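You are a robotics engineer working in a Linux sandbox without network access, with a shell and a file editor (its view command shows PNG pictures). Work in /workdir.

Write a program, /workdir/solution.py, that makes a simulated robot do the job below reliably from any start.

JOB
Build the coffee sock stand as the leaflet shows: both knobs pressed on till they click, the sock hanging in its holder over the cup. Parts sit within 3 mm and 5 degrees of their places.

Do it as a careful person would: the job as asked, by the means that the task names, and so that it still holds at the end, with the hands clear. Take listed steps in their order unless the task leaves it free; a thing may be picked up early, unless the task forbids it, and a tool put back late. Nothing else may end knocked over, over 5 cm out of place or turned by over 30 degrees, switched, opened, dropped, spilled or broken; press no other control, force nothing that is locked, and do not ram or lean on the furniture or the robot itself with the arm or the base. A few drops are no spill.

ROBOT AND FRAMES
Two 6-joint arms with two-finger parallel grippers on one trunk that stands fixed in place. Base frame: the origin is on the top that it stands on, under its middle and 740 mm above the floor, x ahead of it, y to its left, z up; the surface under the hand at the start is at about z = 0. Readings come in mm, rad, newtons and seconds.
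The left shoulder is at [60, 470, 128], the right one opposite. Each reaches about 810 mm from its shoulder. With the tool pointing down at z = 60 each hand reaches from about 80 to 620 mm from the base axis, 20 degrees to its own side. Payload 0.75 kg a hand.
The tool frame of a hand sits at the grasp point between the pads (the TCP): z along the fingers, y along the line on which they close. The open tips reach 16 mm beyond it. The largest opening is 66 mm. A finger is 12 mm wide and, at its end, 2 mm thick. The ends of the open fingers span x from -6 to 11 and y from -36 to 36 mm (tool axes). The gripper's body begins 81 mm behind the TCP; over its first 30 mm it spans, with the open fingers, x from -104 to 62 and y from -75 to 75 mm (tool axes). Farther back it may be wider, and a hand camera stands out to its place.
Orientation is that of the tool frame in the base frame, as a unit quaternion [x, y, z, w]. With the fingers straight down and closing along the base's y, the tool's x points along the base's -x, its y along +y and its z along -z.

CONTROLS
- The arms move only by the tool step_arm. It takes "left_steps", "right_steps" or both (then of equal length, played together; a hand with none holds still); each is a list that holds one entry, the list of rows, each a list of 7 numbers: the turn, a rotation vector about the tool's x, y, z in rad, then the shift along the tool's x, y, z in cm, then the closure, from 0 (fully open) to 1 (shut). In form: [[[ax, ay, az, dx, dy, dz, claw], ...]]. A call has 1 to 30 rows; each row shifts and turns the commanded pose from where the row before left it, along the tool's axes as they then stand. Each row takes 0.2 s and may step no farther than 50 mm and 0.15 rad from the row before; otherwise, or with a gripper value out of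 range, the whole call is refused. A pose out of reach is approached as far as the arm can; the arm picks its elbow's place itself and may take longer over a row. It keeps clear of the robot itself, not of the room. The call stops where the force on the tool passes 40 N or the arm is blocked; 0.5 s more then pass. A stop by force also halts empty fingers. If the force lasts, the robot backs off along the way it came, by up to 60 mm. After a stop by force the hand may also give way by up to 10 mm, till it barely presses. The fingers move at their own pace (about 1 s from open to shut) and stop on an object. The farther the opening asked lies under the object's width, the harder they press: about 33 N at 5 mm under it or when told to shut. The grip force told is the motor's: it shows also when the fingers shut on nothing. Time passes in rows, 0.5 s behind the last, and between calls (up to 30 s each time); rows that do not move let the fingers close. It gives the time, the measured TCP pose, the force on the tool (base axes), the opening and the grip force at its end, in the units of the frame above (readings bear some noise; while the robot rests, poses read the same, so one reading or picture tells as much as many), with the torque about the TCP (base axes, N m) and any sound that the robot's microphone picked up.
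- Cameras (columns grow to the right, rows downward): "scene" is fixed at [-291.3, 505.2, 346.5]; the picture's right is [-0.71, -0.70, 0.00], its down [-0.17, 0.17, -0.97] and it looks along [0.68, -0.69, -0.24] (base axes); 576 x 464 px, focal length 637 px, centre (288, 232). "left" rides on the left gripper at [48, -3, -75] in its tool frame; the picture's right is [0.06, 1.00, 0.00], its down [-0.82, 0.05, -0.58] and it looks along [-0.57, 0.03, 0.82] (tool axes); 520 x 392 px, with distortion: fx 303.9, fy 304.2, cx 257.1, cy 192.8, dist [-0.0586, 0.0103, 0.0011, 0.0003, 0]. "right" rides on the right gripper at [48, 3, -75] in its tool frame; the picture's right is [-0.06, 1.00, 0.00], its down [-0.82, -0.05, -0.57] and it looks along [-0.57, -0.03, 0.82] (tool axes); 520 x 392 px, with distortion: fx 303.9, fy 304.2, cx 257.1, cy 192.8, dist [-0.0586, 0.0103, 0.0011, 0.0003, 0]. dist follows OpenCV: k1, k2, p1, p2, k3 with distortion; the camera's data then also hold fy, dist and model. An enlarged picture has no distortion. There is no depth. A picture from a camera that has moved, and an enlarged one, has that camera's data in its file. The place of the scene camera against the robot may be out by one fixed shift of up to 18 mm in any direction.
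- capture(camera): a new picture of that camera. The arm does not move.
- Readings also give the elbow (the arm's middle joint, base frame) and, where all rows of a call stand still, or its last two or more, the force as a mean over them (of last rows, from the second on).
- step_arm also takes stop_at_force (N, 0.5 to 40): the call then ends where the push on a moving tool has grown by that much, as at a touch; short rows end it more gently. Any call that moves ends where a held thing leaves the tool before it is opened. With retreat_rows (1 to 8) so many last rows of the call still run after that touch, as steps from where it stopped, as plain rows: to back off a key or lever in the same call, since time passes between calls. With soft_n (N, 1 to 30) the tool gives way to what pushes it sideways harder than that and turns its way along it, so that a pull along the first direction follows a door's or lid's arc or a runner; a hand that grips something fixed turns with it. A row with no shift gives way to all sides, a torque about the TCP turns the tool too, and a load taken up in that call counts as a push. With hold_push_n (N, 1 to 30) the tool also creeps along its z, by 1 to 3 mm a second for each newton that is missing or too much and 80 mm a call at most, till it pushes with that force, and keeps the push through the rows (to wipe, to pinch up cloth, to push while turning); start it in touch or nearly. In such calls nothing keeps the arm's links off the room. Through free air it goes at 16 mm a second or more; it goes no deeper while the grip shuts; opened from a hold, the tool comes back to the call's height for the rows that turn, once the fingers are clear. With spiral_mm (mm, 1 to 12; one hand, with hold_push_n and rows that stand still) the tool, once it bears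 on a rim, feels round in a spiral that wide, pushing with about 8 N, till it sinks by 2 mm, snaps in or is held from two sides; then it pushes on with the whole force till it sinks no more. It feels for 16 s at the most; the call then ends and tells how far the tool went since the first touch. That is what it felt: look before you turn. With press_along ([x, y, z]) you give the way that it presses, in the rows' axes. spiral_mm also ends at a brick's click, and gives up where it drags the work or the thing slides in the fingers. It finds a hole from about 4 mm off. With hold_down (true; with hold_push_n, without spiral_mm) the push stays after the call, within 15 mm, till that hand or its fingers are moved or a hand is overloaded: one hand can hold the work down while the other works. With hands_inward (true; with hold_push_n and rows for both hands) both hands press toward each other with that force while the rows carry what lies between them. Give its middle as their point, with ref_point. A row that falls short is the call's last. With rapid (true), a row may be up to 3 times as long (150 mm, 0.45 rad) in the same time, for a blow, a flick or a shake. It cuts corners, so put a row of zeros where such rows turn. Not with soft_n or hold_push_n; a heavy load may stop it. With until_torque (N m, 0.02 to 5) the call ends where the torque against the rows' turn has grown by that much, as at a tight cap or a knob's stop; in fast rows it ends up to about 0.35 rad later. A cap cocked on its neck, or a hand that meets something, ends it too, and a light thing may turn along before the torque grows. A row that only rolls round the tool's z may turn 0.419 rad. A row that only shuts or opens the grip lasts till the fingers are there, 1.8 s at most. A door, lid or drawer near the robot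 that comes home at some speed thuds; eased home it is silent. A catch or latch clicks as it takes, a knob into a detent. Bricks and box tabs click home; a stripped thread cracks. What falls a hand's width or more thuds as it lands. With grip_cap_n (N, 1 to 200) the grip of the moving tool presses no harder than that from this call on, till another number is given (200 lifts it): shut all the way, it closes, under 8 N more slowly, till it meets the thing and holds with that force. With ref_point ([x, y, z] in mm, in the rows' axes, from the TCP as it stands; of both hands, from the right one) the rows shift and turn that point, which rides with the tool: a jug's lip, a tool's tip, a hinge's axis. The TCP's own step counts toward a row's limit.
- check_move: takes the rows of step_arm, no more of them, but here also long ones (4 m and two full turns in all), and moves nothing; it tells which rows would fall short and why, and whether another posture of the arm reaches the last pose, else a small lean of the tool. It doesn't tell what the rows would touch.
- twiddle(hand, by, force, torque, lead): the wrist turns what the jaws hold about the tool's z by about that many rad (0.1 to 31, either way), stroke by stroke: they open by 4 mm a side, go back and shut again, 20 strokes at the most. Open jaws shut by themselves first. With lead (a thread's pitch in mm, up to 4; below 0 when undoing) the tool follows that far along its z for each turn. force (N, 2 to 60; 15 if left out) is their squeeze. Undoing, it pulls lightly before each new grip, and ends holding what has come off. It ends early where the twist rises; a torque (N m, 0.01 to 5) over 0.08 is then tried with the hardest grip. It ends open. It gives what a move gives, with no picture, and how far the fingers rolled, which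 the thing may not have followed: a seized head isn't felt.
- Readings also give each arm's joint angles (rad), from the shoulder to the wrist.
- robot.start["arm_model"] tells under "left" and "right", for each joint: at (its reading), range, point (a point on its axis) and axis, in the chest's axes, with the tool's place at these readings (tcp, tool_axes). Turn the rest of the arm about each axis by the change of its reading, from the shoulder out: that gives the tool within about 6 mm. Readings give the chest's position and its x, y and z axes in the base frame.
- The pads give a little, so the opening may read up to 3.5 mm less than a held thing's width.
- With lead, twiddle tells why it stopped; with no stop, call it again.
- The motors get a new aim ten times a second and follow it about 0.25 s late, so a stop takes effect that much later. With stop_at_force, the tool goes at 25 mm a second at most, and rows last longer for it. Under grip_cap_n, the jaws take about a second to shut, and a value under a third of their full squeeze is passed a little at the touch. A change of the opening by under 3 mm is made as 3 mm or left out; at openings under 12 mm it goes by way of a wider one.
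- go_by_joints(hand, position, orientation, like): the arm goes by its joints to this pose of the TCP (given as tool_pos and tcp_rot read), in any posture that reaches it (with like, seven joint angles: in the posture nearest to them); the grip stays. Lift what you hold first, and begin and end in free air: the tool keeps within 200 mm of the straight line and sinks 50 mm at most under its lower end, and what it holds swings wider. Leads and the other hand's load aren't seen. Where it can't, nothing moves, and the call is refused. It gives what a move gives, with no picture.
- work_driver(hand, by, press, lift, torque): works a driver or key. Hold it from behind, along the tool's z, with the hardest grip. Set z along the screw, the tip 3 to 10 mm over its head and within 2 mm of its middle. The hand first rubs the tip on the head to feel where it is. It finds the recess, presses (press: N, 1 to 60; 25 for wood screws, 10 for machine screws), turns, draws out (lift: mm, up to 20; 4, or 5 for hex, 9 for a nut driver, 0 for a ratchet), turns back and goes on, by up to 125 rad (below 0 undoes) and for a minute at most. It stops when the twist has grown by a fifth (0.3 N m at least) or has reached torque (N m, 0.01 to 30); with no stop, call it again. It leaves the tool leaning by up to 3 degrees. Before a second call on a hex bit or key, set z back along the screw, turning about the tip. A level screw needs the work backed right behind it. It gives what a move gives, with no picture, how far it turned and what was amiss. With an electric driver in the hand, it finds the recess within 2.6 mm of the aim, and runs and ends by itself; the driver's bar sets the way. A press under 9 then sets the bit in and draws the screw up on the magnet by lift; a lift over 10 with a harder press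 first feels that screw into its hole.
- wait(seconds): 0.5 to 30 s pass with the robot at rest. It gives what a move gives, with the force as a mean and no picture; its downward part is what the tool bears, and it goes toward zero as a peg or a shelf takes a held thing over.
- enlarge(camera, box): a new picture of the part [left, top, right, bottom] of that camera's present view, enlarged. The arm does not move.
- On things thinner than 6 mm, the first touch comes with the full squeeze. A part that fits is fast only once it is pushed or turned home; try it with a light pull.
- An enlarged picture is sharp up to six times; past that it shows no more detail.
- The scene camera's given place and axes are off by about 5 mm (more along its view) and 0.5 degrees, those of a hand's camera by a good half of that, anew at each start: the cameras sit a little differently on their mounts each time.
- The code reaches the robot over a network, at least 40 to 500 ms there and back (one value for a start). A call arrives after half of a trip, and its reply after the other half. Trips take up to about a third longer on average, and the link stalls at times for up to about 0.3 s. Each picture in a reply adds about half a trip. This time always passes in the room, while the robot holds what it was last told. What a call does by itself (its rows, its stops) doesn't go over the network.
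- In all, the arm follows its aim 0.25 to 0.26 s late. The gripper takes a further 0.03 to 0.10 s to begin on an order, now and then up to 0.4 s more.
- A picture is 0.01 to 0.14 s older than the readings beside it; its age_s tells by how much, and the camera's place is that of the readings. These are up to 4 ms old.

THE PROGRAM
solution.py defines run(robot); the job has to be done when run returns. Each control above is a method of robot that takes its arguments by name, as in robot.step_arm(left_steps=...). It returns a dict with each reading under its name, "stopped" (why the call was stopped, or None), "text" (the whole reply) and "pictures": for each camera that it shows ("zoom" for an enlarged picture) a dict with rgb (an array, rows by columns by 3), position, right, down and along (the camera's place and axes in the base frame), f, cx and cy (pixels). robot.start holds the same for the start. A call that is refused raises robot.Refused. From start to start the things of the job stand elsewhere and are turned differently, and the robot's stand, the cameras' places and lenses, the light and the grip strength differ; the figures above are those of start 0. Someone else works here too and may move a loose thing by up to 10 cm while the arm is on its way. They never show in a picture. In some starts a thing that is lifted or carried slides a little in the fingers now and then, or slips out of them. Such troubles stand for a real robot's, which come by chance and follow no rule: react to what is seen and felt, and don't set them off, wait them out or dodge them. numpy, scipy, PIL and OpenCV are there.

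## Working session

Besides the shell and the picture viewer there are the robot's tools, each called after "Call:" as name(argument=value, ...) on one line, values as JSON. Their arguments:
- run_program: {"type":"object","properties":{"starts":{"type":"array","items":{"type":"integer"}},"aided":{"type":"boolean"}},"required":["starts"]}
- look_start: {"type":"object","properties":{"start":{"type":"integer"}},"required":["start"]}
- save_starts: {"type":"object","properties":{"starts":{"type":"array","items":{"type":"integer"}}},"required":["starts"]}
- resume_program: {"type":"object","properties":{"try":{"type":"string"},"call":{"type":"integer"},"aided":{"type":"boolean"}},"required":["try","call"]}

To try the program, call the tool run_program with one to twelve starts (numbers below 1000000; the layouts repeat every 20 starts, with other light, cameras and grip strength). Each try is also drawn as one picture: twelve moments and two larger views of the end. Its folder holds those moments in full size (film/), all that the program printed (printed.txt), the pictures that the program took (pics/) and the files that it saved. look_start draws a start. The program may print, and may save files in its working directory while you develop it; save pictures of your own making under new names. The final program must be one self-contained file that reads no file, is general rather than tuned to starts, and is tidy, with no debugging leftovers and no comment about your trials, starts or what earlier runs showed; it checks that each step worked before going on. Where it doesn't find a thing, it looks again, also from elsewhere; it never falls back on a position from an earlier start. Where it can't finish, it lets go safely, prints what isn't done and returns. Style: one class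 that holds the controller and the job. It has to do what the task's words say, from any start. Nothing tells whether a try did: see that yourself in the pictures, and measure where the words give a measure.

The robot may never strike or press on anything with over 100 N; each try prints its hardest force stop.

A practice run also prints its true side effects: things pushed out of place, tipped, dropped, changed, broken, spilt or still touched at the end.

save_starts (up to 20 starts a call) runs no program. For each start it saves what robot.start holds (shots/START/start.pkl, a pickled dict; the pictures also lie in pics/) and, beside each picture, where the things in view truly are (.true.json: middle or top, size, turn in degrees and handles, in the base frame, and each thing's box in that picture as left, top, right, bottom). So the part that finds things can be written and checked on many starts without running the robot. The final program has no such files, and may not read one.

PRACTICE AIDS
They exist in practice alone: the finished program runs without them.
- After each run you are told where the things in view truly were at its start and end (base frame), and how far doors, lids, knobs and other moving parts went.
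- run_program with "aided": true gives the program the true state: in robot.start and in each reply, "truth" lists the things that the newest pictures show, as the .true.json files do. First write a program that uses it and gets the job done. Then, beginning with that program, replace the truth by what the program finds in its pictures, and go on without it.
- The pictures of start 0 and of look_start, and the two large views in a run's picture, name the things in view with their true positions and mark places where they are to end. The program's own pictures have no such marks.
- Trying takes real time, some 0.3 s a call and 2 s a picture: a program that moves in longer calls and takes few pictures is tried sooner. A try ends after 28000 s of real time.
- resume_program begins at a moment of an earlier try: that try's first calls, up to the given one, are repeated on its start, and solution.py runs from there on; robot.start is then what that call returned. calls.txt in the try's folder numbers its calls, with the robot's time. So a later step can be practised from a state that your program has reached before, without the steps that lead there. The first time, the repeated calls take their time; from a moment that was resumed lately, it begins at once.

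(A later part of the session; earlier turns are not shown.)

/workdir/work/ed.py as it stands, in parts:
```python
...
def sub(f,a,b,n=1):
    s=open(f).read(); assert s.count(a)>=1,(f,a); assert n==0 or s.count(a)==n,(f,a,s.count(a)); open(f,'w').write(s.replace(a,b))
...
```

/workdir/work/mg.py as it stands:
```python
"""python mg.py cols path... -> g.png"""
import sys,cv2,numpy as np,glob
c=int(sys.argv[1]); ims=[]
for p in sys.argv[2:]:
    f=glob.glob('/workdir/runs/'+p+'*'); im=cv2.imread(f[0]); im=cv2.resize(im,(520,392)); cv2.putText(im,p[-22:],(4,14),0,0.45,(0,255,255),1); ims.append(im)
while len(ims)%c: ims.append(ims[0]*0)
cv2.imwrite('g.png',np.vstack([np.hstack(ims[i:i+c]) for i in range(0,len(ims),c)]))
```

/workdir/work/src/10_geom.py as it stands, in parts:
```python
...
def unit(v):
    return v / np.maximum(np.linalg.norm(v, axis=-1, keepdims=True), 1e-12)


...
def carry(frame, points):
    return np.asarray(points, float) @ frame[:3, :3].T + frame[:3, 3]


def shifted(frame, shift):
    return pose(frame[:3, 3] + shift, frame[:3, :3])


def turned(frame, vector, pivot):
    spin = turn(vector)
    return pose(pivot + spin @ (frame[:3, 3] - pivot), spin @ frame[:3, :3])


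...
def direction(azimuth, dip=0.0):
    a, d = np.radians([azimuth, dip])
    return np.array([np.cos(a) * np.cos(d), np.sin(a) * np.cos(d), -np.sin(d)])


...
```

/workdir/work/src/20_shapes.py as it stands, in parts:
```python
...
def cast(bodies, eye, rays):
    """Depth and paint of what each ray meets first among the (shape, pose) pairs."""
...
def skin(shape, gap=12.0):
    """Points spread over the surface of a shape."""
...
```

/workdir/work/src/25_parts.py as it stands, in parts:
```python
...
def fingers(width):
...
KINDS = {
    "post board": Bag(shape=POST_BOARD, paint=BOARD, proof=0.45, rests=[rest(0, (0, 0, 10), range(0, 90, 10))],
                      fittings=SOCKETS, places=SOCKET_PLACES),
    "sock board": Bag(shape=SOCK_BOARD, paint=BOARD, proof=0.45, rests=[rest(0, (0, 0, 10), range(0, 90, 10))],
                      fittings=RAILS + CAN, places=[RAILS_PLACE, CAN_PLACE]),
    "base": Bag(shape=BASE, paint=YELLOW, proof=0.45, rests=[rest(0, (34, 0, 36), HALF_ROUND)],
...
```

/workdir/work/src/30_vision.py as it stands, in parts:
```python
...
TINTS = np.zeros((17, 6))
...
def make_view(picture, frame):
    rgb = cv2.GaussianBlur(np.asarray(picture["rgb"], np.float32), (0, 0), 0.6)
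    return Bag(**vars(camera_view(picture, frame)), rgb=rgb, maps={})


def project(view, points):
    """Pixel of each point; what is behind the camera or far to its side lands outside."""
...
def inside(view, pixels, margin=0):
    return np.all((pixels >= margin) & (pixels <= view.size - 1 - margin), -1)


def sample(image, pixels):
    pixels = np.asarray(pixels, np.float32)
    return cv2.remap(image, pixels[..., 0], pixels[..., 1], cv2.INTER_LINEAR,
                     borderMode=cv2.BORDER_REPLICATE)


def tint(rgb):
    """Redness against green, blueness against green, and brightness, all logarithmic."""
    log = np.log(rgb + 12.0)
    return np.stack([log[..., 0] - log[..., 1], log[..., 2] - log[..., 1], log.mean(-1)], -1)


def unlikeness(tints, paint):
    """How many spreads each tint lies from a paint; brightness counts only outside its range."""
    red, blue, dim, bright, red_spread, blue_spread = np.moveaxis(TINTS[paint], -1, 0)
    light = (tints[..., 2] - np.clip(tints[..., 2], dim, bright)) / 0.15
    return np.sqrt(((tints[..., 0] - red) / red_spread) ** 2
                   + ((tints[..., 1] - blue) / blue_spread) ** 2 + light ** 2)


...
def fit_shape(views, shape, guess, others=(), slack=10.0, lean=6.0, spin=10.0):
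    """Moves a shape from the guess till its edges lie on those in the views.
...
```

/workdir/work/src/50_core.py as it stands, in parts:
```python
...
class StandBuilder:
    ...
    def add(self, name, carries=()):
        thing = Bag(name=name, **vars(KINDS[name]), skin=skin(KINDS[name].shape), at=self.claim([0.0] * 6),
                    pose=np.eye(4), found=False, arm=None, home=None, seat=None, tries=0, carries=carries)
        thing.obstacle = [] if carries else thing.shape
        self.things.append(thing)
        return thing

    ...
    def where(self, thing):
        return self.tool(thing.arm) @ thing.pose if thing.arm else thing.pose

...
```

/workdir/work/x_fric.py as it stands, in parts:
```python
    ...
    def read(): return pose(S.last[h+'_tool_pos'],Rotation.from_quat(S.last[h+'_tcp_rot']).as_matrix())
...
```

View /workdir/work/g.png

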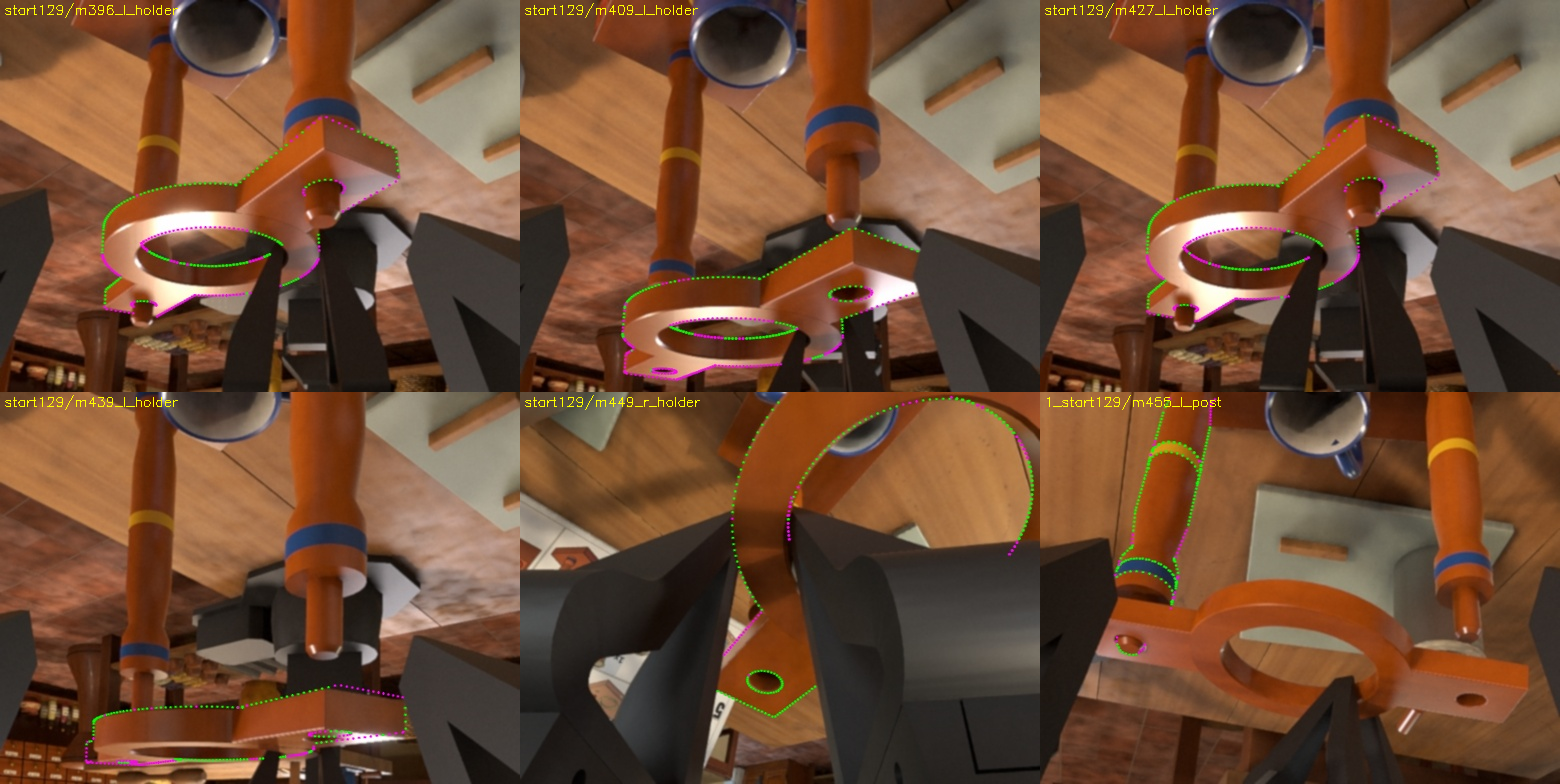

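```bash
cd /workdir/work; cat src/30_vision.py; sed -n 1,40p src/20_shapes.py
```

```text
# ---------------------------------------------------------------------------
# Pictures
# ---------------------------------------------------------------------------

# Each paint's redness, blueness, range of brightness, and the spreads of the first two.
TINTS = np.zeros((17, 6))
TINTS[:] = (0.0, 0.0, 0.0, 6.0, 1.0, 1.0)
TINTS[ORANGE] = (0.68, -0.88, 3.7, 4.9, 0.10, 0.26)
TINTS[BLUE] = (-0.30, 0.40, 3.6, 5.0, 0.17, 0.16)
TINTS[YELLOW] = (0.31, -1.22, 3.9, 5.3, 0.10, 0.22)
TINTS[BROWN] = (0.68, -0.74, 3.5, 4.6, 0.10, 0.20)
TINTS[SIDE] = (0.82, -0.62, 3.5, 4.7, 0.16, 0.20)
TINTS[DARK] = (0.45, -0.30, 2.4, 3.3, 0.35, 0.28)
TINTS[RED] = (0.94, -0.52, 3.7, 4.9, 0.13, 0.17)
TINTS[CLOTH] = (0.15, -0.21, 4.5, 5.5, 0.07, 0.08)
TINTS[ENAMEL] = (-0.15, 0.36, 3.7, 5.0, 0.13, 0.15)
TINTS[LINING] = (0.16, -0.15, 2.4, 5.3, 0.10, 0.10)
TINTS[STEEL] = (0.11, -0.12, 3.3, 4.9, 0.10, 0.10)
TINTS[BOARD] = (0.05, -0.17, 4.1, 5.2, 0.07, 0.07)
TINTS[BLACK] = (0.14, -0.11, 2.8, 4.15, 0.08, 0.07)
TINTS[GREY] = (0.12, -0.10, 2.6, 4.7, 0.08, 0.07)
TINTS[SHADOW] = (0.16, -0.15, 2.4, 3.9, 0.15, 0.15)
TINTS[TAN] = (0.45, -0.58, 3.8, 4.8, 0.10, 0.14)


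def camera_pose(picture):
    left, _, right = np.linalg.svd(np.column_stack([picture[k] for k in ("right", "down", "along")]))
    return pose(picture["position"], left @ right)


def camera_view(picture, frame):
    """The geometry of a picture taken from this pose."""
    return Bag(frame=frame, eye=frame[:3, 3], size=np.array(np.shape(picture["rgb"])[1::-1]),
               focal=np.array([picture["f"], picture.get("fy", picture["f"])], float),
               centre=np.array([picture["cx"], picture["cy"]], float) - 0.5,
               lens=np.array(picture.get("dist", np.zeros(5)), float))


def make_view(picture, frame):
    rgb = cv2.GaussianBlur(np.asarray(picture["rgb"], np.float32), (0, 0), 0.6)
    return Bag(**vars(camera_view(picture, frame)), rgb=rgb, maps={})


def project(view, points):
    """Pixel of each point; what is behind the camera or far to its side lands outside."""
    local = (np.asarray(points, float) - view.eye) @ view.frame[:3, :3]
    depth = np.maximum(local[..., 2], 1e-3)
    x, y = np.clip(local[..., 0] / depth, -2, 2), np.clip(local[..., 1] / depth, -2, 2)
    k1, k2, p1, p2, k3 = view.lens
    rr = x * x + y * y
    swell = 1 + rr * (k1 + rr * (k2 + rr * k3))
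    bent = np.stack([x * swell + 2 * p1 * x * y + p2 * (rr + 2 * x * x),
                     y * swell + 2 * p2 * x * y + p1 * (rr + 2 * y * y)], -1)
    return bent * view.focal + view.centre


def rays_at(view, pixels):
    flat = (np.reshape(pixels, (-1, 1, 2)) - view.centre) / view.focal
    flat = cv2.undistortPoints(flat, np.eye(3), view.lens)[:, 0]
    return unit(np.column_stack([flat, np.ones(len(flat))]) @ view.frame[:3, :3].T)


def inside(view, pixels, margin=0):
    return np.all((pixels >= margin) & (pixels <= view.size - 1 - margin), -1)


def sample(image, pixels):
    pixels = np.asarray(pixels, np.float32)
    return cv2.remap(image, pixels[..., 0], pixels[..., 1], cv2.INTER_LINEAR,
                     borderMode=cv2.BORDER_REPLICATE)


def tint(rgb):
    """Redness against green, blueness against green, and brightness, all logarithmic."""
    log = np.log(rgb + 12.0)
    return np.stack([log[..., 0] - log[..., 1], log[..., 2] - log[..., 1], log.mean(-1)], -1)


def unlikeness(tints, paint):
    """How many spreads each tint lies from a paint; brightness counts only outside its range."""
    red, blue, dim, bright, red_spread, blue_spread = np.moveaxis(TINTS[paint], -1, 0)
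    light = (tints[..., 2] - np.clip(tints[..., 2], dim, bright)) / 0.15
    return np.sqrt(((tints[..., 0] - red) / red_spread) ** 2
                   + ((tints[..., 1] - blue) / blue_spread) ** 2 + light ** 2)


def likeness(tints, paint):
    return 1 / (1 + (unlikeness(tints, paint) / 2) ** 4)


def paint_map(view, paint):
    if paint not in view.maps:
        view.maps[paint] = cv2.GaussianBlur(likeness(tint(view.rgb), paint).astype(np.float32), (0, 0), 1)
    return view.maps[paint]


def visible_edges(view, shape, frame, others, spacing, margin=4):
    """The edge points of a shape that this view shows, with the paints on their two sides."""
    distance = np.linalg.norm(frame[:3, 3] - view.eye)
    points, tangents = shape_edges(shape, frame, view.eye, max(spacing * distance / view.focal[0], 1.0))
    pixels = project(view, points)
    keep = inside(view, pixels, margin)
    points, tangents, pixels = points[keep], tangents[keep], pixels[keep]
    reach = np.linalg.norm(points - view.eye, axis=1)
    across = unit(np.cross(tangents, points - view.eye))
    step = across * np.clip(1.2 * reach / view.focal[0], 0.45, 0.9)[:, None]
    sides = np.vstack([points - step, points + step])
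    rays = unit(sides - view.eye)
    depth, paint = cast([(shape, frame)], view.eye, rays)
    depth, paint = depth.reshape(2, -1) - reach, paint.reshape(2, -1)
    along = unit(project(view, points + 0.1 * tangents) - pixels)
    normal = along[:, ::-1] * [1, -1]
    normal *= np.sign(np.sum(normal * (project(view, points + step) - pixels), 1))[:, None]
    keep = (depth.max(0) > -3) & (np.abs(depth.min(0) + 5) < 10) & (paint[0] != paint[1])
    keep[keep] = cast(others, view.eye, unit(points[keep] - view.eye))[0] > reach[keep] - 2.5
    return Bag(points=points[keep], pixels=pixels[keep], normal=normal[keep], paint=paint[:, keep])


def match_edges(view, edges, reach):
    """For each edge point: how far along its normal the picture shows that edge, how well,
    and whether the black robot hides the place."""
    offsets = np.arange(-reach - 3, reach + 4, dtype=float)
    line = edges.pixels[:, None] + offsets[None, :, None] * edges.normal[:, None]
    sideways = edges.normal[:, None, ::-1] * [1, -1]
    colour = sum(sample(view.rgb, line + s * sideways) for s in (-1.2, 0, 1.2)) / 3
    tints = tint(colour)
    sides = (tints[:, :-6] + tints[:, 1:-5]) / 2, (tints[:, 5:-1] + tints[:, 6:]) / 2
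    fitting, leaning, black = 1.0, 0.0, [likeness(side, BLACK) for side in sides]
    for paint, own, other, dark in zip(edges.paint, sides, sides[::-1], black):
        known = (paint != NONE)[:, None]
        off = unlikeness(own, paint[:, None])
        fitting = fitting * np.where(known, 1 / (1 + (off / 3) ** 4), 1 - 0.5 * dark)
        leaning = leaning + known * (unlikeness(other, paint[:, None]) - off)
    fitting = 0.1 + 0.9 * fitting * np.clip(0.3 + 0.7 * leaning, 0, 1)
    change = (tints[:, 2:] - tints[:, :-2]) * [1, 1, 0.5]
    slope = np.linalg.norm(change, axis=-1)
    mid, low, high = slope[:, 2:-2], slope[:, 1:-3], slope[:, 3:-1]
    score = fitting * mid / (mid + 0.15) * (mid >= low) * (mid >= high) * inside(view, line[:, 3:-3], 2)
    best = (score * np.exp(-0.5 * (offsets[3:-3] / reach) ** 2)).argmax(1)
    rows = np.arange(len(best))
    near = colour[rows[:, None], best[:, None] + np.arange(7)]
    level = near[:, 1:-1].mean(1) + 12
    way = (near[:, 5] - near[:, 1]) / level
    way = (way - 0.7 * way.mean(1, keepdims=True)) / level
    steep = np.einsum("nsc,nc->ns", near[:, 2:] - near[:, :-2], way)
    peak = 1 + steep[:, 1:4].argmax(1)
    low, mid, high = (steep[rows, peak + k] for k in (-1, 0, 1))
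    fine = peak - 2 + np.clip(0.5 * (high - low) / np.maximum(2 * mid - low - high, 1e-9), -0.5, 0.5)
    hidden = np.minimum(black[0][:, reach], black[1][:, reach]) > 0.5
    return offsets[3 + best] + fine, score[rows, best], hidden


def slide_shape(view, shape, frame, others, reach):
    """Slides a shape's outline over the picture, up to reach mm, to where its paints fit best."""
    per_mm = view.focal[0] / np.linalg.norm(frame[:3, 3] - view.eye)
    edges = visible_edges(view, shape, frame, others, 6.0, -reach * per_mm / 2)
    if len(edges.points) < 8:
        return 0.0, frame
    stride = max(1.5, reach * per_mm / 20)
    steps = stride * np.arange(-int(reach * per_mm / stride), int(reach * per_mm / stride) + 1)
    shifts = np.stack(np.meshgrid(steps, steps), -1).reshape(-1, 2)
    total = np.zeros(len(shifts))
    gap = max(2.0, stride) * edges.normal
    for paint in np.setdiff1d(edges.paint, [NONE]):
        for side, sign in ((0, -1), (1, 1)):
            mine = edges.paint[side] == paint
            if mine.any():
                own, other = (sample(paint_map(view, paint), (edges.pixels + s * gap)[mine, None] + shifts)
                              for s in (sign, -sign))
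                total += np.maximum(own - other, -0.2).sum(0)
    best = total.argmax()
    middle = edges.pixels.mean(0)
    rays = rays_at(view, [middle, middle + shifts[best]])
    return total[best] / (np.sum(edges.paint != NONE) + 10), turned(frame, turn_between(*rays), view.eye)


def exposure(view, shape, frame, others):
    """The share of a shape's edges that lies in this view and is not hidden."""
    shown, whole = (len(visible_edges(view, shape, frame, bodies, 4.0, margin).points)
                    for bodies, margin in ((others, 4), ((), -1000)))
    return shown / max(whole, 1)


def on_level(view, rays, height):
    return view.eye + rays * (height - view.eye[2]) / np.minimum(rays[..., 2:], -1e-3)


def search_shape(view, thing, rest, others, middle, radius):
    """Tries a thing, resting so, wherever the picture shows its paint about the middle.
    Gives the score and pose of each try."""
    height, tries = carry(rest.pose, rest.mark)[2] + BOARD_TOP / 2, []
    patches = np.argwhere(paint_map(view, thing.paint) > 0.35)[:, ::-1]
    spots = on_level(view, rays_at(view, patches), height) if len(patches) else np.zeros((0, 3))
    spots = spots[np.linalg.norm((spots - middle)[:, :2], axis=1) < radius]
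    for tile in 45 * np.unique(np.round(spots[:, :2] / 45), axis=0):
        for yaw in rest.yaws:
            frame = pose(yaw=yaw) @ rest.pose
            frame = shifted(frame, (*tile, height) - carry(frame, rest.mark))
            score, slid = slide_shape(view, rest.sketch or thing.shape, frame, others, 30)
            spot = on_level(view, carry(slid, rest.mark) - view.eye, height)
            tries.append(Bag(score=score, pose=shifted(frame, spot - (*tile, height)), rest=rest))
    return tries


def turn_to_handle(view, thing, frame, others):
    """Fits a thing's round body, and turns it to where the picture shows its handle."""
    body = [part for part in thing.shape if not any(part is each for each in thing.handle)]
    fitted = fit_shape([view], body, frame, others, 8, 3, 1).pose

    def score(yaw):
        edges = visible_edges(view, thing.handle, fitted @ pose(yaw=yaw), [*others, (body, fitted)], 3.0)
        return match_edges(view, edges, 4)[1].sum() / (len(edges.points) + 10) if len(edges.points) else 0.0

    return frame @ pose(yaw=max(range(0, 360, 3), key=score))


def edge_slopes(view, points, normal, pivot):
    """How far each edge point moves along its normal for a turn about the pivot and a shift."""
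    pixels = project(view, points)
    by_shift = np.column_stack([np.sum((project(view, points + 0.01 * axis) - pixels) * normal, 1)
                                for axis in np.eye(3)]) / 0.01
    return np.hstack([np.cross(points - pivot, by_shift), by_shift])


def fit_shape(views, shape, guess, others=(), slack=10.0, lean=6.0, spin=10.0):
    """Moves a shape from the guess till its edges lie on those in the views.

    slack (mm), lean and spin (degrees) say how far off the guess may be. A seventh unknown
    lets the outline be a little fatter or thinner than the model's."""
    frame, fat, search = guess, 0.0, slack
    prior = np.array([*np.radians([lean, lean, spin]), slack, slack, slack, 0.2]) ** -2.0
    for _ in range(12):
        found, finest = [], True
        for view in views:
            edges = visible_edges(view, shape, frame, others, 4.0)
            if len(edges.points):
                per_mm = view.focal[0] / np.linalg.norm(edges.points - view.eye, axis=1)
                edges.view, edges.grain = view, np.maximum(1.0, 0.45 * per_mm)
                edges.outward = per_mm * np.diff((edges.paint == NONE).astype(float), axis=0)[0]
                edges.slopes = np.column_stack([edge_slopes(view, edges.points, edges.normal, frame[:3, 3]),
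                                                edges.outward]) / edges.grain[:, None]
                least = 3 * np.median(edges.grain)
                edges.reach = int(np.clip(search * np.median(per_mm), least, 60))
                finest &= edges.reach <= least
                offset, edges.score, edges.hidden = match_edges(view, edges, edges.reach)
                edges.seen = edges.pixels + offset[:, None] * edges.normal
                found.append(edges)
        if not found:
            return Bag(pose=guess, support=0.0, count=0, telling=0, found=found)
        start = frame
        for width in (1.0, 0.6, 0.35, 0.25, 0.25):
            for e in found:
                pixels = project(e.view, carry(frame @ inverse(start), e.points))
                e.miss = (np.sum((e.seen - pixels) * e.normal, 1) - fat * e.outward) / e.grain
                e.weight = e.score / (1 + (e.miss / np.maximum(width * e.reach / e.grain, 1.0)) ** 2) ** 2
            slopes, miss, weight = (np.concatenate([vars(e)[key] for e in found]) for key in ("slopes", "miss", "weight"))
            drift = np.array([*turn_vector(frame @ inverse(guess)), *(frame[:3, 3] - guess[:3, 3]), fat])
            normal_matrix = slopes.T @ (slopes * weight[:, None]) + np.diag(prior)
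            move = np.linalg.solve(normal_matrix, slopes.T @ (weight * miss) - drift * prior)
            frame, fat = shifted(turned(frame, move[:3], frame[:3, 3]), move[3:6]), fat + move[6]
        moved = max(np.abs(carry(frame @ inverse(start), e.points) - e.points).max() for e in found)
        if finest and moved < 0.1:
            break
        search = min(search, max(0.55 * search, moved))
    good = (np.abs(miss) < 1.2) & (np.concatenate([e.score for e in found]) > 0.15)
    shown = good | ~np.concatenate([e.hidden for e in found])
    telling = np.abs(slopes[:, :3] @ frame[:3, 2]) > 12 * np.linalg.norm(slopes[:, 3:6], axis=1)
    support = good.sum() / max(1, shown.sum())
    if spin > 10:
        support = min(support, 1.25 * (np.sum(good & telling) + 4) / (np.sum(shown & telling) + 5))
    return Bag(pose=frame, support=support, count=int(good.sum()), telling=np.sum(good & telling),
               cover=np.linalg.inv(normal_matrix)[:6, :6], found=found, good=good, fat=fat)


# ---------------------------------------------------------------------------
# Shapes: unions of turned profiles and drilled blocks, with a paint on each face
# ---------------------------------------------------------------------------

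(NONE, ORANGE, BLUE, YELLOW, BROWN, SIDE, DARK, RED, CLOTH, ENAMEL, LINING, STEEL, BOARD,
 BLACK, TAN, GREY, SHADOW) = range(17)


def lathe(rows, frame=None, edges=True):
    """Rows are (radius, height, paint of the face up to the next row), the solid to the left."""
    rows = np.array(rows, float)
    return Bag(kind="lathe", r=rows[:, 0], z=rows[:, 1], paint=rows[:-1, 2].astype(int),
               frame=np.eye(4) if frame is None else frame, edges=edges)


def block(low, high, paints, holes=(), edges=True, taper=None):
    """Paints are those of the faces across x, y and z; holes are (x, y, radius).
    With taper, the top face spans that ((x, y), (x, y)) instead."""
    ends = np.array([low, high], float)
    spans = (ends, ends if taper is None else np.array(taper, float))
    corners = np.array([[[(spans[k][i, 0], spans[k][j, 1], ends[k, 2]) for k in (0, 1)]
                         for j in (0, 1)] for i in (0, 1)])
    faces = np.array([np.take(corners, side, axis) for axis in range(3) for side in (0, 1)])
    middles = faces.mean((1, 2))
    normals = unit(np.cross(faces[:, 1, 1] - faces[:, 0, 0], faces[:, 1, 0] - faces[:, 0, 1]))
    normals *= np.sign(np.sum(normals * (middles - middles.mean(0)), 1))[:, None]
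    return Bag(kind="block", corners=corners, normals=normals, levels=np.sum(normals * middles, 1),
               paint=np.repeat(np.broadcast_to(paints, 3), 2), holes=holes, frame=np.eye(4), edges=edges)


def rod(start, end, radius, paint, edges=True):
    start, end = np.array(start, float), np.array(end, float)
    length = np.linalg.norm(end - start)
    frame = pose(start, turn(turn_between(UP, unit(end - start))))
    return lathe([(0, 0, paint), (radius, 0, paint), (radius, length, paint), (0, length, paint)],
                 frame, edges)


def cast_lathe(part, eye, rays):
    r0, r1, z0, z1 = part.r[:-1], part.r[1:], part.z[:-1], part.z[1:]
```

```bash
cd /workdir/work; python mg.py 3 031_start117/m299_r_holder 031_start117/m306_r_holder 031_start117/m307_l_holder 031_start117/m296_l_holder 031_start117/m338_l_holder 031_start117/m371_l_post; cat t21.py; cat t22.py
```

```text
import glob,re,numpy as np
np.set_printoptions(precision=1,suppress=True,linewidth=200)
pat=re.compile(r'^  #(\d+) t\d+ ([lr]) (\d+) (\w+) \[([^\]]*)\] lag \[([^\]]*)\] F \[([^\]]*)\]')
n=0
for run in sorted(glob.glob('/workdir/runs/027_*')):
    L=open(run+'/log.txt').read().split('\n'); last={}; 
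    for i,l in enumerate(L):
        m=pat.match(l)
        if m: last[m[2]]=(m[4],np.array(m[5].split(),float),np.array(m[6].split(),float),int(m[1])); arm=m[2]
        if l.startswith('MISFIT') and i+1<len(L) and (m2:=pat.match(L[i+1])) and m2[4]=='sink' and 'settle' in ' '.join(L[i-4:i]):
            name=l.split()[1]
            if name not in('knob','post') or int(m2[1])>600: continue
            a=m2[2]; p0,l0=last[a][1:3]; over=float(re.search(r"'over': ([-\d.]+)",l)[1])
            entry=dict(knob=13,post=18,holder=25)[name]; j=i+1; seq=[]
            while (m3:=pat.match(L[j])) and m3[4]=='sink': seq.append((np.array(m3[5].split(),float),np.array(m3[6].split(),float))); j+=1
            out=''; lp=l0; 
            for p,lg in seq:
                h=over-entry-(p0[2]-p[2])
                if h>1.5: out+=' | h%.0f sh%d %s'%(h,lg[1],np.delete(lg-lp,1).astype(int)); lp=lg
            if out: print(run[-3:],m2[1],name[0],'h%.0f'%(over-entry),l0.astype(int),out)
import glob,re,numpy as np,collections
pat=re.compile(r'^#(\d+) ([LR]) (\w+)( board)? (ok|FAIL) s([\d.]+) n(\d+) sl(\d+) su(-?\d+)')
first=collections.defaultdict(list); later=collections.defaultdict(list); fails=collections.defaultdict(list)
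for run in sorted(glob.glob('/workdir/runs/027_*')):
    prev=None
    for l in open(run+'/log.txt'):
        m=pat.match(l)
        if not m: continue
        if run[-3:] in('126',) and int(m[1])>508 or run[-3:]=='129' and int(m[1])>410: continue
        key=(m[1],m[2],m[3])
        if m[5]=='ok':
            if prev and prev[0]==key and prev[1]=='FAIL': later[m[3]].append('%s/%s:%s'%(run[-3:],m[1],m[6][1:]))
            else: first[m[3]].append(float(m[6]))
        elif not(prev and prev[0]==key) and int(m[9])>25 and float(m[6])>0.6: fails[m[3]].append('%s/%s:%s/%s'%(run[-3:],m[1],m[6][1:],m[9]))
        prev=(key,m[5])
for k in first: print(k,len(first[k]),np.percentile(first[k],[0,2,10,50]).round(2),'\n   later',' '.join(later[k][:40]),'\n   surprising',len(fails[k]),' '.join(fails[k][:12]))
```

View /workdir/work/g.png

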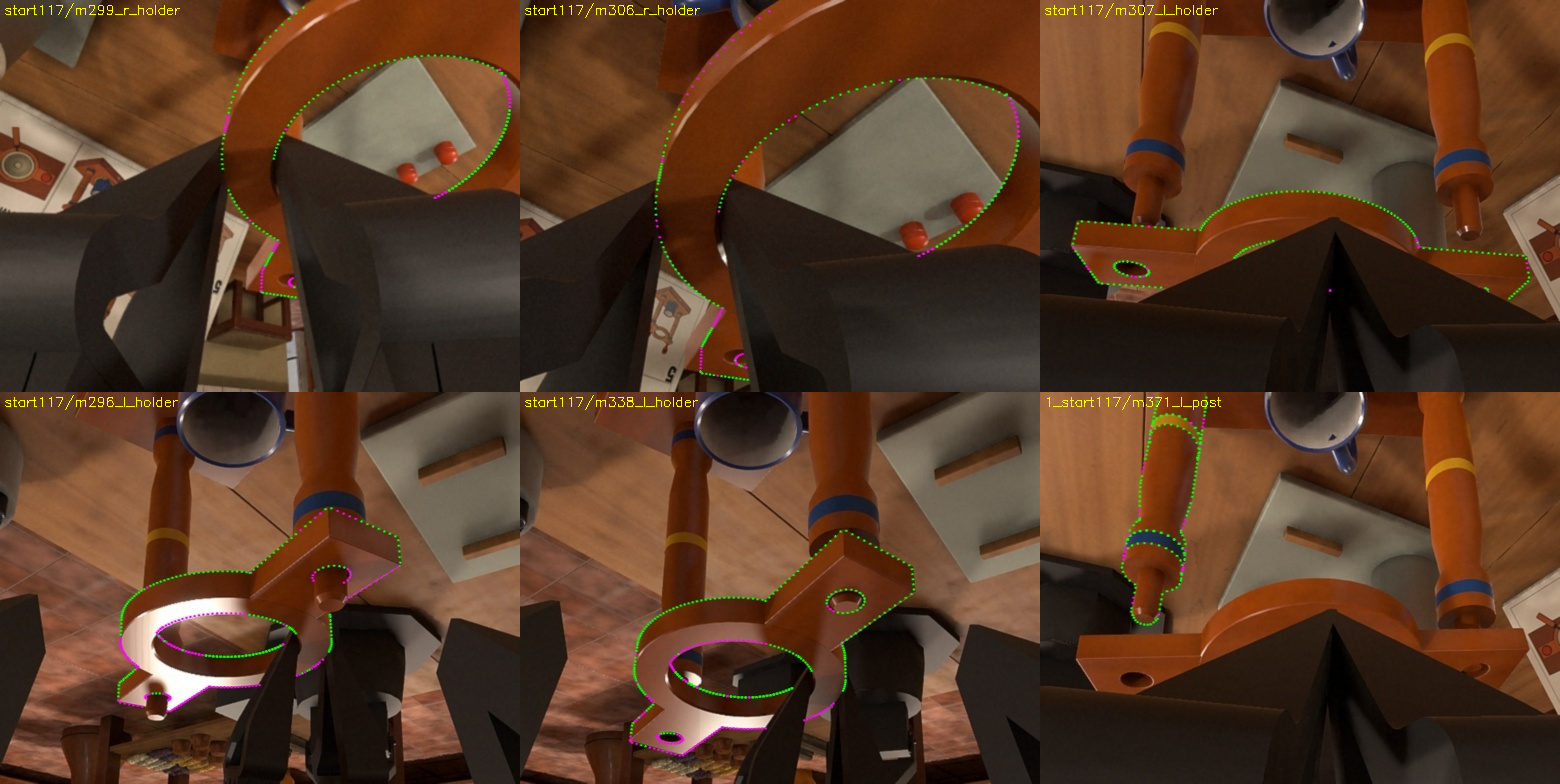

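```bash
cd /workdir/work; cat > t23.py <<'E'
import glob,re,sys
# per insertion round: what the witness said after the first feed
for run in sorted(glob.glob('/workdir/runs/%s_*'%sys.argv[1])):
    L=open(run+'/log.txt').read().split('\n'); out=[]
    for i,l in enumerate(L):
        if l.startswith('=== SAVED'): out.append('|')
        if l.startswith('TROUBLE'): out.append('!')
        if l.startswith('MISFIT') and L[i-1].startswith('#'):
            j=i-1
            while L[j].startswith('#'): j-=1
            if ' sink ' in L[j] or ' settle ' in L[j]:
                name=l.split()[1]; over=float(re.search(r"'over': ([-\d.]+)",l)[1]); b=float(re.search(r"'beside': ([-\d.]+)",l)[1])
                out.append('%s%s:%.0f/%.1f%s'%(name[0],L[i-1].split()[0],over,b,'?' if 'FAIL' in L[i-1] else ''))
    print(run[-3:],re.sub(r'(\| )+','| ',' '.join(out)))
E
python t23.py 031; ls -la ../runs/031_start117/*.pkl | head -5; df -h /workdir | tail -1; cat ed.py
```

```text
110 | p#146:17/1.7 p#168:16/1.4 p#200:18/3.1 p#223:10/0.4 p#226:0/1.8 | p#287:10/1.0 | c#337:2/1.1 | h#395:16/0.9 h#401:1/2.2 | ! | k#477:3/2.3 | k#549:4/0.9 | s#632:2/1.1 |
113 | p#147:10/1.0 | ! | p#228:17/2.3 p#266:17/3.7 p#296:9/0.9 | c#353:1/0.5 | h#407:18/2.8 h#419:3/4.0 | k#488:5/0.4 | k#561:6/3.5 | s#627:6/1.1 s#651:2/0.3 |
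114 | ! | p#185:10/0.3 | p#240:5/1.3 | c#299:1/1.0 | c#377:2/1.1 | h#430:18/2.3 h#436:-1/1.0? h#458:16/2.9 h#464:3/0.7 | k#531:5/0.7 | k#606:4/1.1 | s#672:3/0.5 |
116 | p#122:10/0.4 p#125:1/2.0 | p#191:12/1.4 | c#245:1/1.4 | h#302:14/2.7 h#306:-1/3.6? h#337:21/4.8 h#342:2/1.4 | k#393:11/1.3 k#421:3/1.6 | k#490:3/3.7 | s#561:4/1.6 |
117 | p#123:10/1.9 | p#178:9/2.0 p#185:1/1.8 | c#240:1/2.0 | h#290:19/0.9 h#296:-0/3.5? h#338:25/0.8 h#364:25/2.2 h#390:17/2.8 h#393:11/5.1? ! | |
118 | ! | p#174:11/0.7 p#187:2/3.4 | p#247:10/1.5 | c#312:0/1.5 | h#375:18/2.4 h#380:2/4.2 | k#430:5/2.8 | k#498:3/1.5 | s#566:2/0.1 |
119 | ! | p#195:8/1.5 | p#261:17/1.6 p#285:9/1.5 p#288:-1/0.9 | c#340:0/0.6 | h#394:18/1.6 h#398:2/2.2 | k#470:3/2.0 | k#561:3/3.9 | s#633:2/0.7 |
125 | p#121:7/2.3 | p#172:9/0.4 | c#223:2/0.4 | c#297:2/0.4 | h#356:17/3.2 h#361:2/4.2 | k#412:3/2.2 | k#489:6/1.4 k#495:2/5.2 k#529:6/2.2 | s#607:3/1.5 |
126 | ! | ! | p#193:17/3.6 p#219:22/3.0 p#254:11/2.8 p#259:3/4.6 | p#311:17/1.5 p#337:10/0.9 p#346:2/4.0 | c#405:1/1.4 | h#461:16/3.1 h#468:-2/2.5? h#494:17/2.9? h#526:17/2.1 h#532:-0/1.0? h#561:18/2.5? h#588:18/1.4 h#594:2/1.9 | k#657:3/1.9 | k#744:5/0.7 | s#813:3/1.3 |
129 | p#143:18/1.6 p#175:18/3.6 p#194:23/1.9 p#227:11/0.8 p#234:1/2.2 | p#289:8/1.3 | c#339:1/1.0 | h#389:17/3.3 h#396:-1/3.5? h#422:18/2.8 h#427:0/2.9? h#449:26/2.1 h#474:18/1.5 | ! | |
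130 | p#133:7/1.1 p#136:1/2.0 | p#189:9/0.1 p#192:0/1.3 | c#241:1/1.2 | h#295:18/1.2 h#300:1/3.5 | k#355:4/2.1 | k#430:7/0.9 k#438:2/6.9 k#472:6/3.0 | s#549:2/0.2 |
131 | p#138:10/0.6 | p#196:10/1.7 | c#248:2/1.1 | c#317:4/6.8 c#349:1/1.5 | h#406:18/3.3 h#412:0/1.4 | k#476:4/2.0 | k#559:3/1.6 | s#627:4/1.5 s#646:3/0.4 |
-rw-r--r-- 1 agent agent 66899895 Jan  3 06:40 ../runs/031_start117/kept.pkl
-rw-r--r-- 1 agent agent   206087 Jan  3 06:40 ../runs/031_start117/sent.pkl
-rw-r--r-- 1 agent agent  1588473 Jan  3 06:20 ../runs/031_start117/state_134.pkl
-rw-r--r-- 1 agent agent  1588636 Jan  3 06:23 ../runs/031_start117/state_194.pkl
-rw-r--r-- 1 agent agent  1588799 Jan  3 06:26 ../runs/031_start117/state_249.pkl
/dev/vda        252G  5.6G   76G   7% /
C='src/50_core.py'; F='src/60_find.py'; H='src/70_hands.py'; J='src/80_job.py'; K='src/25_parts.py'; V='src/30_vision.py'; A='src/40_arm.py'
def sub(f,a,b,n=1):
    s=open(f).read(); assert s.count(a)>=1,(f,a); assert n==0 or s.count(a)==n,(f,a,s.count(a)); open(f,'w').write(s.replace(a,b))
def cut(f,a,b,new):
    s=open(f).read(); i=s.index(a); j=s.index(b,i) if b else len(s); open(f,'w').write(s[:i]+new+s[j:])
```

```bash
cd /workdir/work; cat > refit.py <<'E'
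import glob,pickle,re,sys,types,numpy as np,cv2
def load(src='src'):
    m=types.ModuleType('solution'); sys.modules['solution']=m
    exec(compile(''.join(open(f).read() for f in sorted(glob.glob('/workdir/work/%s/*.py'%src))),src,'exec'),m.__dict__); return m
class U(pickle.Unpickler):
    def find_class(s,mod,name):
        try: return super().find_class(mod,name)
        except Exception: return getattr(sys.modules['solution'],name)
def cases(S,run,names):
    K=U(open(run+'/kept.pkl','rb')).load()
    states={int(re.findall(r'\d+',f.split('/')[-1])[0]):f for f in glob.glob(run+'/state_*.pkl')}; cache={}
    seen=set()
    for k in K:
        if k['name'] not in names or k['n']<=min(states) : continue
        key=(k['n'],k['name'],tuple((k['before'][:3,3]/20).round()))
        if key in seen: continue
        seen.add(key)
        ns=sorted(states); n=max(x for x in ns if x<k['n'])
        if n==ns[0]: n=ns[1]
        if n not in cache: cache[n]=U(open(states[n],'rb')).load()
        st=cache[n]; same=[t for t in st['things'] if t.name==k['name']]
        me=[t for t in same if not t.seat][:1] if k['held'] else [min(same,key=lambda t:np.linalg.norm((t.pose-k['before'])[:3,3]))]
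        if not k['held'] and np.linalg.norm((me[0].pose-k['before'])[:3,3])>40: me=[t for t in same if not t.seat][:1]
        others=st['fixtures']+[(t.obstacle,t.pose) for t in st['things'] if t.found and not t.arm and not any(t is x for x in me)]
        for a in('left','right'): others.append((S.PALM+S.fingers(k['width'][a]),k['tool'][a]))
        yield dict(k,others=others,run=run[-3:])
if __name__=='__main__':
    S=load(); out=[]
    for run in sorted(glob.glob('/workdir/runs/%s_*'%sys.argv[1])): out+=list(cases(S,run,('holder','knob','post','cup','sock','base')))
    pickle.dump(out,open('/tmp/cases.pkl','wb')); import collections; print(collections.Counter(c['name'] for c in out))
E
python refit.py 031; cat > t24.py <<'E'
from refit import *
S=load(); C=U(open('/tmp/cases.pkl','rb')).load()
np.set_printoptions(precision=2,suppress=True,linewidth=200)
for name in ('holder','knob','post','cup','sock','base'):
    s=np.array([c['support'] for c in C if c['name']==name]); print(name,len(s),np.histogram(s,[0,.3,.4,.45,.5,.55,.6,.65,.7,.8,.9,1.01])[0])
# colours inside the holder's top face
rows=[]
for c in C:
    if c['name']=='holder' and c['arm']=='left' and 0.45<c['support']<0.66:
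        v=S.make_view(c['pics'][0],c['cam']); pts=np.array([41.5*S.direction(a)+11.8*S.UP for a in range(0,360,10)]); pts=S.carry(c['fit'],pts)
        d=S.cast(c['others'],v.eye,S.unit(pts-v.eye))[0]; px=S.project(v,pts); ok=(d>np.linalg.norm(pts-v.eye,axis=1))&S.inside(v,px,3)
        if ok.any(): rows.append(S.tint(S.sample(v.rgb,px[ok][None]))[0])
R=np.vstack(rows); print(len(rows))
for lo in np.arange(3.8,5.7,0.15):
    r=R[(R[:,2]>=lo)&(R[:,2]<lo+0.15)]
    if len(r)>5: print('%.2f'%lo,len(r),np.percentile(r[:,0],[10,50,90]),np.percentile(r[:,1],[10,50,90]))
E
python t24.py
```

```text
Counter({'post': 707, 'holder': 474, 'base': 461, 'knob': 328, 'cup': 210, 'sock': 175})
holder 474 [  0   4   2   7  21  37  29  31 109 156  78]
knob 328 [ 12   3   0   0   1   9  11  13  34 121 124]
post 707 [ 12   5   0   7   7   7  19  34 142 302 172]
cup 210 [  0   0   0   2   0   0   9  24 111  60   4]
sock 175 [17  6  0  2  0  2  6 15 61 53 13]
base 461 [  6   5   4   4   6  13  22  25 101 203  72]
98
3.80 198 [0.52 0.7  0.77] [-1.   -0.7  -0.36]
3.95 195 [0.38 0.58 0.72] [-0.78 -0.46 -0.22]
4.10 228 [0.3  0.53 0.65] [-0.62 -0.37 -0.18]
4.25 290 [0.27 0.51 0.6 ] [-0.47 -0.34 -0.17]
4.40 384 [0.25 0.44 0.55] [-0.41 -0.29 -0.17]
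4.55 435 [0.2  0.37 0.49] [-0.34 -0.24 -0.15]
4.70 363 [0.18 0.33 0.43] [-0.36 -0.21 -0.15]
4.85 246 [0.16 0.25 0.36] [-0.27 -0.18 -0.15]
5.00 173 [0.14 0.19 0.28] [-0.23 -0.16 -0.12]
5.15 153 [0.1  0.16 0.23] [-0.19 -0.13 -0.11]
5.30 125 [0.06 0.12 0.19] [-0.17 -0.12 -0.09]
5.45 340 [-0.    0.    0.06] [-0.11 -0.01  0.  ]
```

```bash
cd /workdir/work; rm -rf src_031; cp -r src src_031; python - <<'E'
from ed import *
sub('src/20_shapes.py',""" BLACK, TAN, GREY, SHADOW) = range(17)""",""" BLACK, TAN, GREY, SHADOW, SHEEN, GLARE) = range(19)""")
sub(V,"np.zeros((17, 6))","np.zeros((19, 6))")
sub(V,"""TINTS[TAN] = (0.45, -0.58, 3.8, 4.8, 0.10, 0.14)
""","""TINTS[TAN] = (0.45, -0.58, 3.8, 4.8, 0.10, 0.14)
TINTS[SHEEN] = (0.40, -0.27, 4.4, 4.9, 0.09, 0.07)
TINTS[GLARE] = (0.16, -0.12, 5.0, 5.6, 0.09, 0.07)
""")
sub(V,'''def likeness(tints, paint):''','''def glossy_unlikeness(tints, paint):
    """The same, but varnished wood may also mirror the lamp."""
    lit = np.minimum(unlikeness(tints, SHEEN), unlikeness(tints, GLARE)) + 1
    return np.minimum(unlikeness(tints, paint), np.where(np.isin(paint, (ORANGE, BROWN)), lit, np.inf))


def likeness(tints, paint):''')
sub(V,"off = unlikeness(own, paint[:, None])","off = glossy_unlikeness(own, paint[:, None])")
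sub(V,"known * (unlikeness(other, paint[:, None]) - off)","known * (glossy_unlikeness(other, paint[:, None]) - off)")
E
cat > t25.py <<'E'
import os; os.environ['OMP_NUM_THREADS']='1'; os.environ['OPENBLAS_NUM_THREADS']='1'
from refit import *
cv2.setNumThreads(1)
src=sys.argv[1]; S=load(src); C=U(open('/tmp/cases.pkl','rb')).load(); names=sys.argv[2].split(','); rng=np.random.default_rng(0); out=[]
for i,c in enumerate(C):
    if c['name'] not in names or c['support']<0.42 or (c['support']>0.7 and i%4): continue
    v=S.make_view(c['pics'][0],c['cam']); sh=S.KINDS[c['name']].shape
    f=S.fit_shape([v],sh,c['fit'],c['others'],5,3,3); dec=[]
    for j in range(2):
        g=S.shifted(S.turned(c['fit'],rng.normal(0,.15,3),c['fit'][:3,3]),S.unit(rng.normal(0,1,3))*rng.uniform(15,30))
        d=S.fit_shape([v],sh,g,c['others'],6,8,8)
        pts=S.skin(sh); err=np.median(np.linalg.norm(S.project(v,S.carry(d.pose,pts*[c['name'] in('holder','base'),0,1]))-S.project(v,S.carry(c['fit'],pts*[c['name'] in('holder','base'),0,1])),axis=1))*np.linalg.norm(c['fit'][:3,3]-v.eye)/v.focal[0]
        if err>4 and d.count>20: dec.append(d.support)
    out.append(dict(i=i,name=c['name'],tag='%s/%d%s'%(c['run'],c['n'],c['arm'][0]),s=f.support,n=f.count,pose=f.pose,dec=dec,cover=getattr(f,'cover',None)))
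pickle.dump(out,open('/tmp/refit_%s.pkl'%src,'wb'))
E
cat > t26.py <<'E'
import pickle,sys,numpy as np
np.set_printoptions(precision=2,suppress=True,linewidth=200)
R=[pickle.load(open('/tmp/refit_%s.pkl'%s,'rb')) for s in sys.argv[1:]]
for name in sorted({r['name'] for r in R[-1]}):
    for s,r in zip(sys.argv[1:],R):
        r=[x for x in r if x['name']==name]; t=np.array([x['s'] for x in r]); d=np.array(sum([x['dec'] for x in r],[]))
        print(name,s,len(t),'true',np.percentile(t,[0,2,5,10,25,50]),'decoy',len(d),np.percentile(d,[50,90,95,98,100]))
E
(time python t25.py src holder,base,post) 2>&1 | tail -4 & python t25.py src_031 holder,base,post; wait; python t26.py src_031 src
```

```text
real	3m53.651s
user	3m49.341s
sys	0m0.802s
base src_031 169 true [0.23 0.28 0.43 0.46 0.58 0.67] decoy 208 [0.16 0.37 0.43 0.48 0.61]
base src 169 true [0.22 0.27 0.48 0.52 0.61 0.69] decoy 206 [0.15 0.36 0.44 0.48 0.78]
holder src_031 217 true [0.16 0.33 0.37 0.43 0.55 0.64] decoy 376 [0.19 0.4  0.48 0.58 0.88]
holder src 217 true [0.16 0.36 0.45 0.49 0.71 0.79] decoy 389 [0.19 0.37 0.49 0.61 1.  ]
post src_031 226 true [0.1  0.13 0.18 0.37 0.66 0.78] decoy 192 [0.17 0.31 0.51 0.67 0.92]
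post src 226 true [0.1  0.14 0.19 0.37 0.69 0.79] decoy 193 [0.18 0.3  0.43 0.58 0.89]
```

```bash
cd /workdir/work; cat > t27.py <<'E'
from refit import *
S=load(); C=U(open('/tmp/cases.pkl','rb')).load()
np.set_printoptions(precision=1,suppress=True,linewidth=200)
A,B=[pickle.load(open('/tmp/refit_%s.pkl'%s,'rb')) for s in ('src_031','src')]
n=0
for a,b in zip(A,B):
    c=C[a['i']]
    if a['name']=='holder' and c['support']<0.57: print(a['tag'],'%.2f old %.2f new %.2f'%(c['support'],a['s'],b['s']),(b['pose']-a['pose'])[:3,3],'vs pred',(b['pose']-c['before'])[:3,3],(a['pose']-c['before'])[:3,3],'held' if c['held'] else '')
E
python t27.py
```

```text
110/406l 0.56 old 0.66 new 0.82 [0. 0. 0.] vs pred [0.3 0.4 0.8] [0.3 0.3 0.7] 
110/615l 0.57 old 0.44 new 0.54 [0. 0. 0.] vs pred [-2.4  0.4 -2.3] [-2.4  0.4 -2.3] 
113/394l 0.56 old 0.56 new 0.79 [0.2 0.1 0.1] vs pred [-0.3 -0.9 -0.6] [-0.4 -1.  -0.7] held
113/419l 0.55 old 0.55 new 0.69 [0.2 0.2 0.1] vs pred [-0.4  0.2  3.4] [-0.5 -0.   3.3] held
113/621l 0.44 old 0.28 new 0.31 [ 0.1 -0.1 -0. ] vs pred [-0.9 -0.  -1.5] [-1.   0.  -1.5] 
113/640l 0.47 old 0.32 new 0.35 [0.  0.  0.1] vs pred [ 0.9  1.2 -0.7] [ 0.8  1.2 -0.8] 
114/420l 0.54 old 0.48 new 0.67 [ 0.2 -0.1  2.3] vs pred [0.6 0.8 0.5] [ 0.4  0.9 -1.7] held
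114/469l 0.54 old 0.79 new 0.82 [-0.  0. -0.] vs pred [0.3 1.1 1.6] [0.4 1.1 1.7] 
116/306l 0.54 old 0.52 new 0.70 [0.3 0.3 0.2] vs pred [-0.1  0.6  1.6] [-0.4  0.3  1.5] held
116/342l 0.54 old 0.55 new 0.70 [0.3 0.3 0.2] vs pred [0.2 0.4 2. ] [-0.1  0.1  1.8] held
117/282l 0.56 old 0.56 new 0.82 [ 0.1 -0.1 -0.1] vs pred [-0.3  0.6  1.1] [-0.3  0.7  1.2] held
117/296l 0.52 old 0.51 new 0.68 [-0.1 -0.  -0.1] vs pred [-0.2 -0.6  1.7] [-0.2 -0.6  1.8] held
117/311l 0.53 old 0.53 new 0.76 [-0.2 -0.2 -0.2] vs pred [-0.1 -0.5 -0.1] [ 0.  -0.2  0.1] held
117/390l 0.56 old 0.54 new 0.68 [-0.  -0.1 -0.2] vs pred [-0.2 -1.4 -1.3] [-0.2 -1.3 -1.1] held
117/393l 0.53 old 0.52 new 0.67 [0.4 0.6 0.2] vs pred [-0.7 -0.8  3.7] [-1.  -1.4  3.5] held
118/555l 0.55 old 0.41 new 0.50 [-1.1  0.7  1.9] vs pred [-1.9  1.8 -1.4] [-0.8  1.  -3.3] 
119/398l 0.57 old 0.56 new 0.72 [ 0.  0. -0.] vs pred [-0.2 -0.5  0.9] [-0.3 -0.5  0.9] held
119/403l 0.49 old 0.61 new 0.77 [-0.   0.1  0.1] vs pred [1.  1.4 1.6] [1.  1.4 1.6] 
125/340l 0.53 old 0.54 new 0.75 [0.3 0.2 0. ] vs pred [-0.1 -0.4  0.1] [-0.4 -0.6  0. ] held
125/361l 0.56 old 0.56 new 0.72 [-0.9 -0.8 -0.7] vs pred [-0.5 -0.4  2.8] [0.3 0.5 3.4] held
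125/366l 0.55 old 0.64 new 0.77 [-0.  0.  0.] vs pred [0.3 0.2 0.9] [0.3 0.1 0.9] 
126/445l 0.55 old 0.54 new 0.81 [-0. -0.  0.] vs pred [ 0.4 -0.4 -1. ] [ 0.4 -0.4 -1.1] held
126/468l 0.51 old 0.51 new 0.71 [-0.3 -0.3 -0.2] vs pred [-1.6 -1.   3.5] [-1.2 -0.6  3.7] held
126/481l 0.53 old 0.54 new 0.80 [-0.1 -0.3 -0.2] vs pred [-0.2 -0.5 -0.9] [-0.2 -0.2 -0.7] held
126/498r 0.51 old 0.70 new 0.72 [ 0. -0.  0.] vs pred [-1.  -0.5  1.9] [-1.  -0.5  1.8] held
126/532l 0.53 old 0.52 new 0.67 [-0.6 -0.6 -0.4] vs pred [-0.9 -0.8  2.2] [-0.3 -0.2  2.6] held
126/545l 0.56 old 0.56 new 0.83 [ 0.1 -0.  -0. ] vs pred [-1.4 -1.6 -1.2] [-1.5 -1.6 -1.2] held
126/574l 0.53 old 0.54 new 0.79 [0.4 0.4 0.2] vs pred [-0.9 -0.7 -0.6] [-1.3 -1.1 -0.8] held
126/594l 0.57 old 0.56 new 0.74 [0.3 0.2 0.2] vs pred [-0.4 -1.1  2.4] [-0.7 -1.4  2.2] held
126/599l 0.55 old 0.62 new 0.74 [0.1 0.1 0.1] vs pred [1.2 0.9 1.7] [1.1 0.8 1.6] 
129/396l 0.52 old 0.50 new 0.68 [ 0.  -0.1 -0.1] vs pred [ 0.1 -0.4  1.8] [ 0.1 -0.4  1.9] held
129/409l 0.46 old 0.46 new 0.64 [0.2 0.1 0. ] vs pred [ 0.3 -0.7 -0.6] [ 0.1 -0.8 -0.6] held
129/417l 0.55 old 0.53 new 0.69 [0.7 0.6 0.3] vs pred [-0.1 -1.2 -0. ] [-0.8 -1.8 -0.3] held
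129/427l 0.48 old 0.48 new 0.71 [-0.  -0.1 -0.1] vs pred [-0.7 -0.7  1.5] [-0.7 -0.6  1.7] held
129/439l 0.54 old 0.53 new 0.51 [2.8 1.3 0.7] vs pred [-2.3 -2.9 -2.4] [-5.  -4.3 -3. ] held
129/444l 0.57 old 0.56 new 0.53 [1.1 0.8 0.3] vs pred [-0.4 -0.1 -2.8] [-1.5 -0.8 -3.1] held
129/462l 0.49 old 0.49 new 0.53 [3.3 1.4 0.5] vs pred [-0.5 -1.8 -1.6] [-3.9 -3.2 -2. ] held
129/470l 0.53 old 0.52 new 0.57 [1.9 1.  0.4] vs pred [ 2.   0.2 -0.8] [ 0.1 -0.8 -1.2] held
130/540l 0.49 old 0.37 new 0.44 [-0.1  0.1  0. ] vs pred [-1.6  1.9 -2.3] [-1.5  1.8 -2.3] 
131/388l 0.47 old 0.44 new 0.70 [-1.3 -1.1  0.9] vs pred [0.9 0.9 0.6] [ 2.2  2.  -0.3] held
131/393l 0.51 old 0.51 new 0.59 [0.4 0.1 0.1] vs pred [ 1.   1.3 -0.7] [ 0.6  1.1 -0.8] held
131/417l 0.45 old 0.45 new 0.70 [-0.3 -0.3 -0.1] vs pred [0.9 1.2 1. ] [1.2 1.5 1.1] 
```

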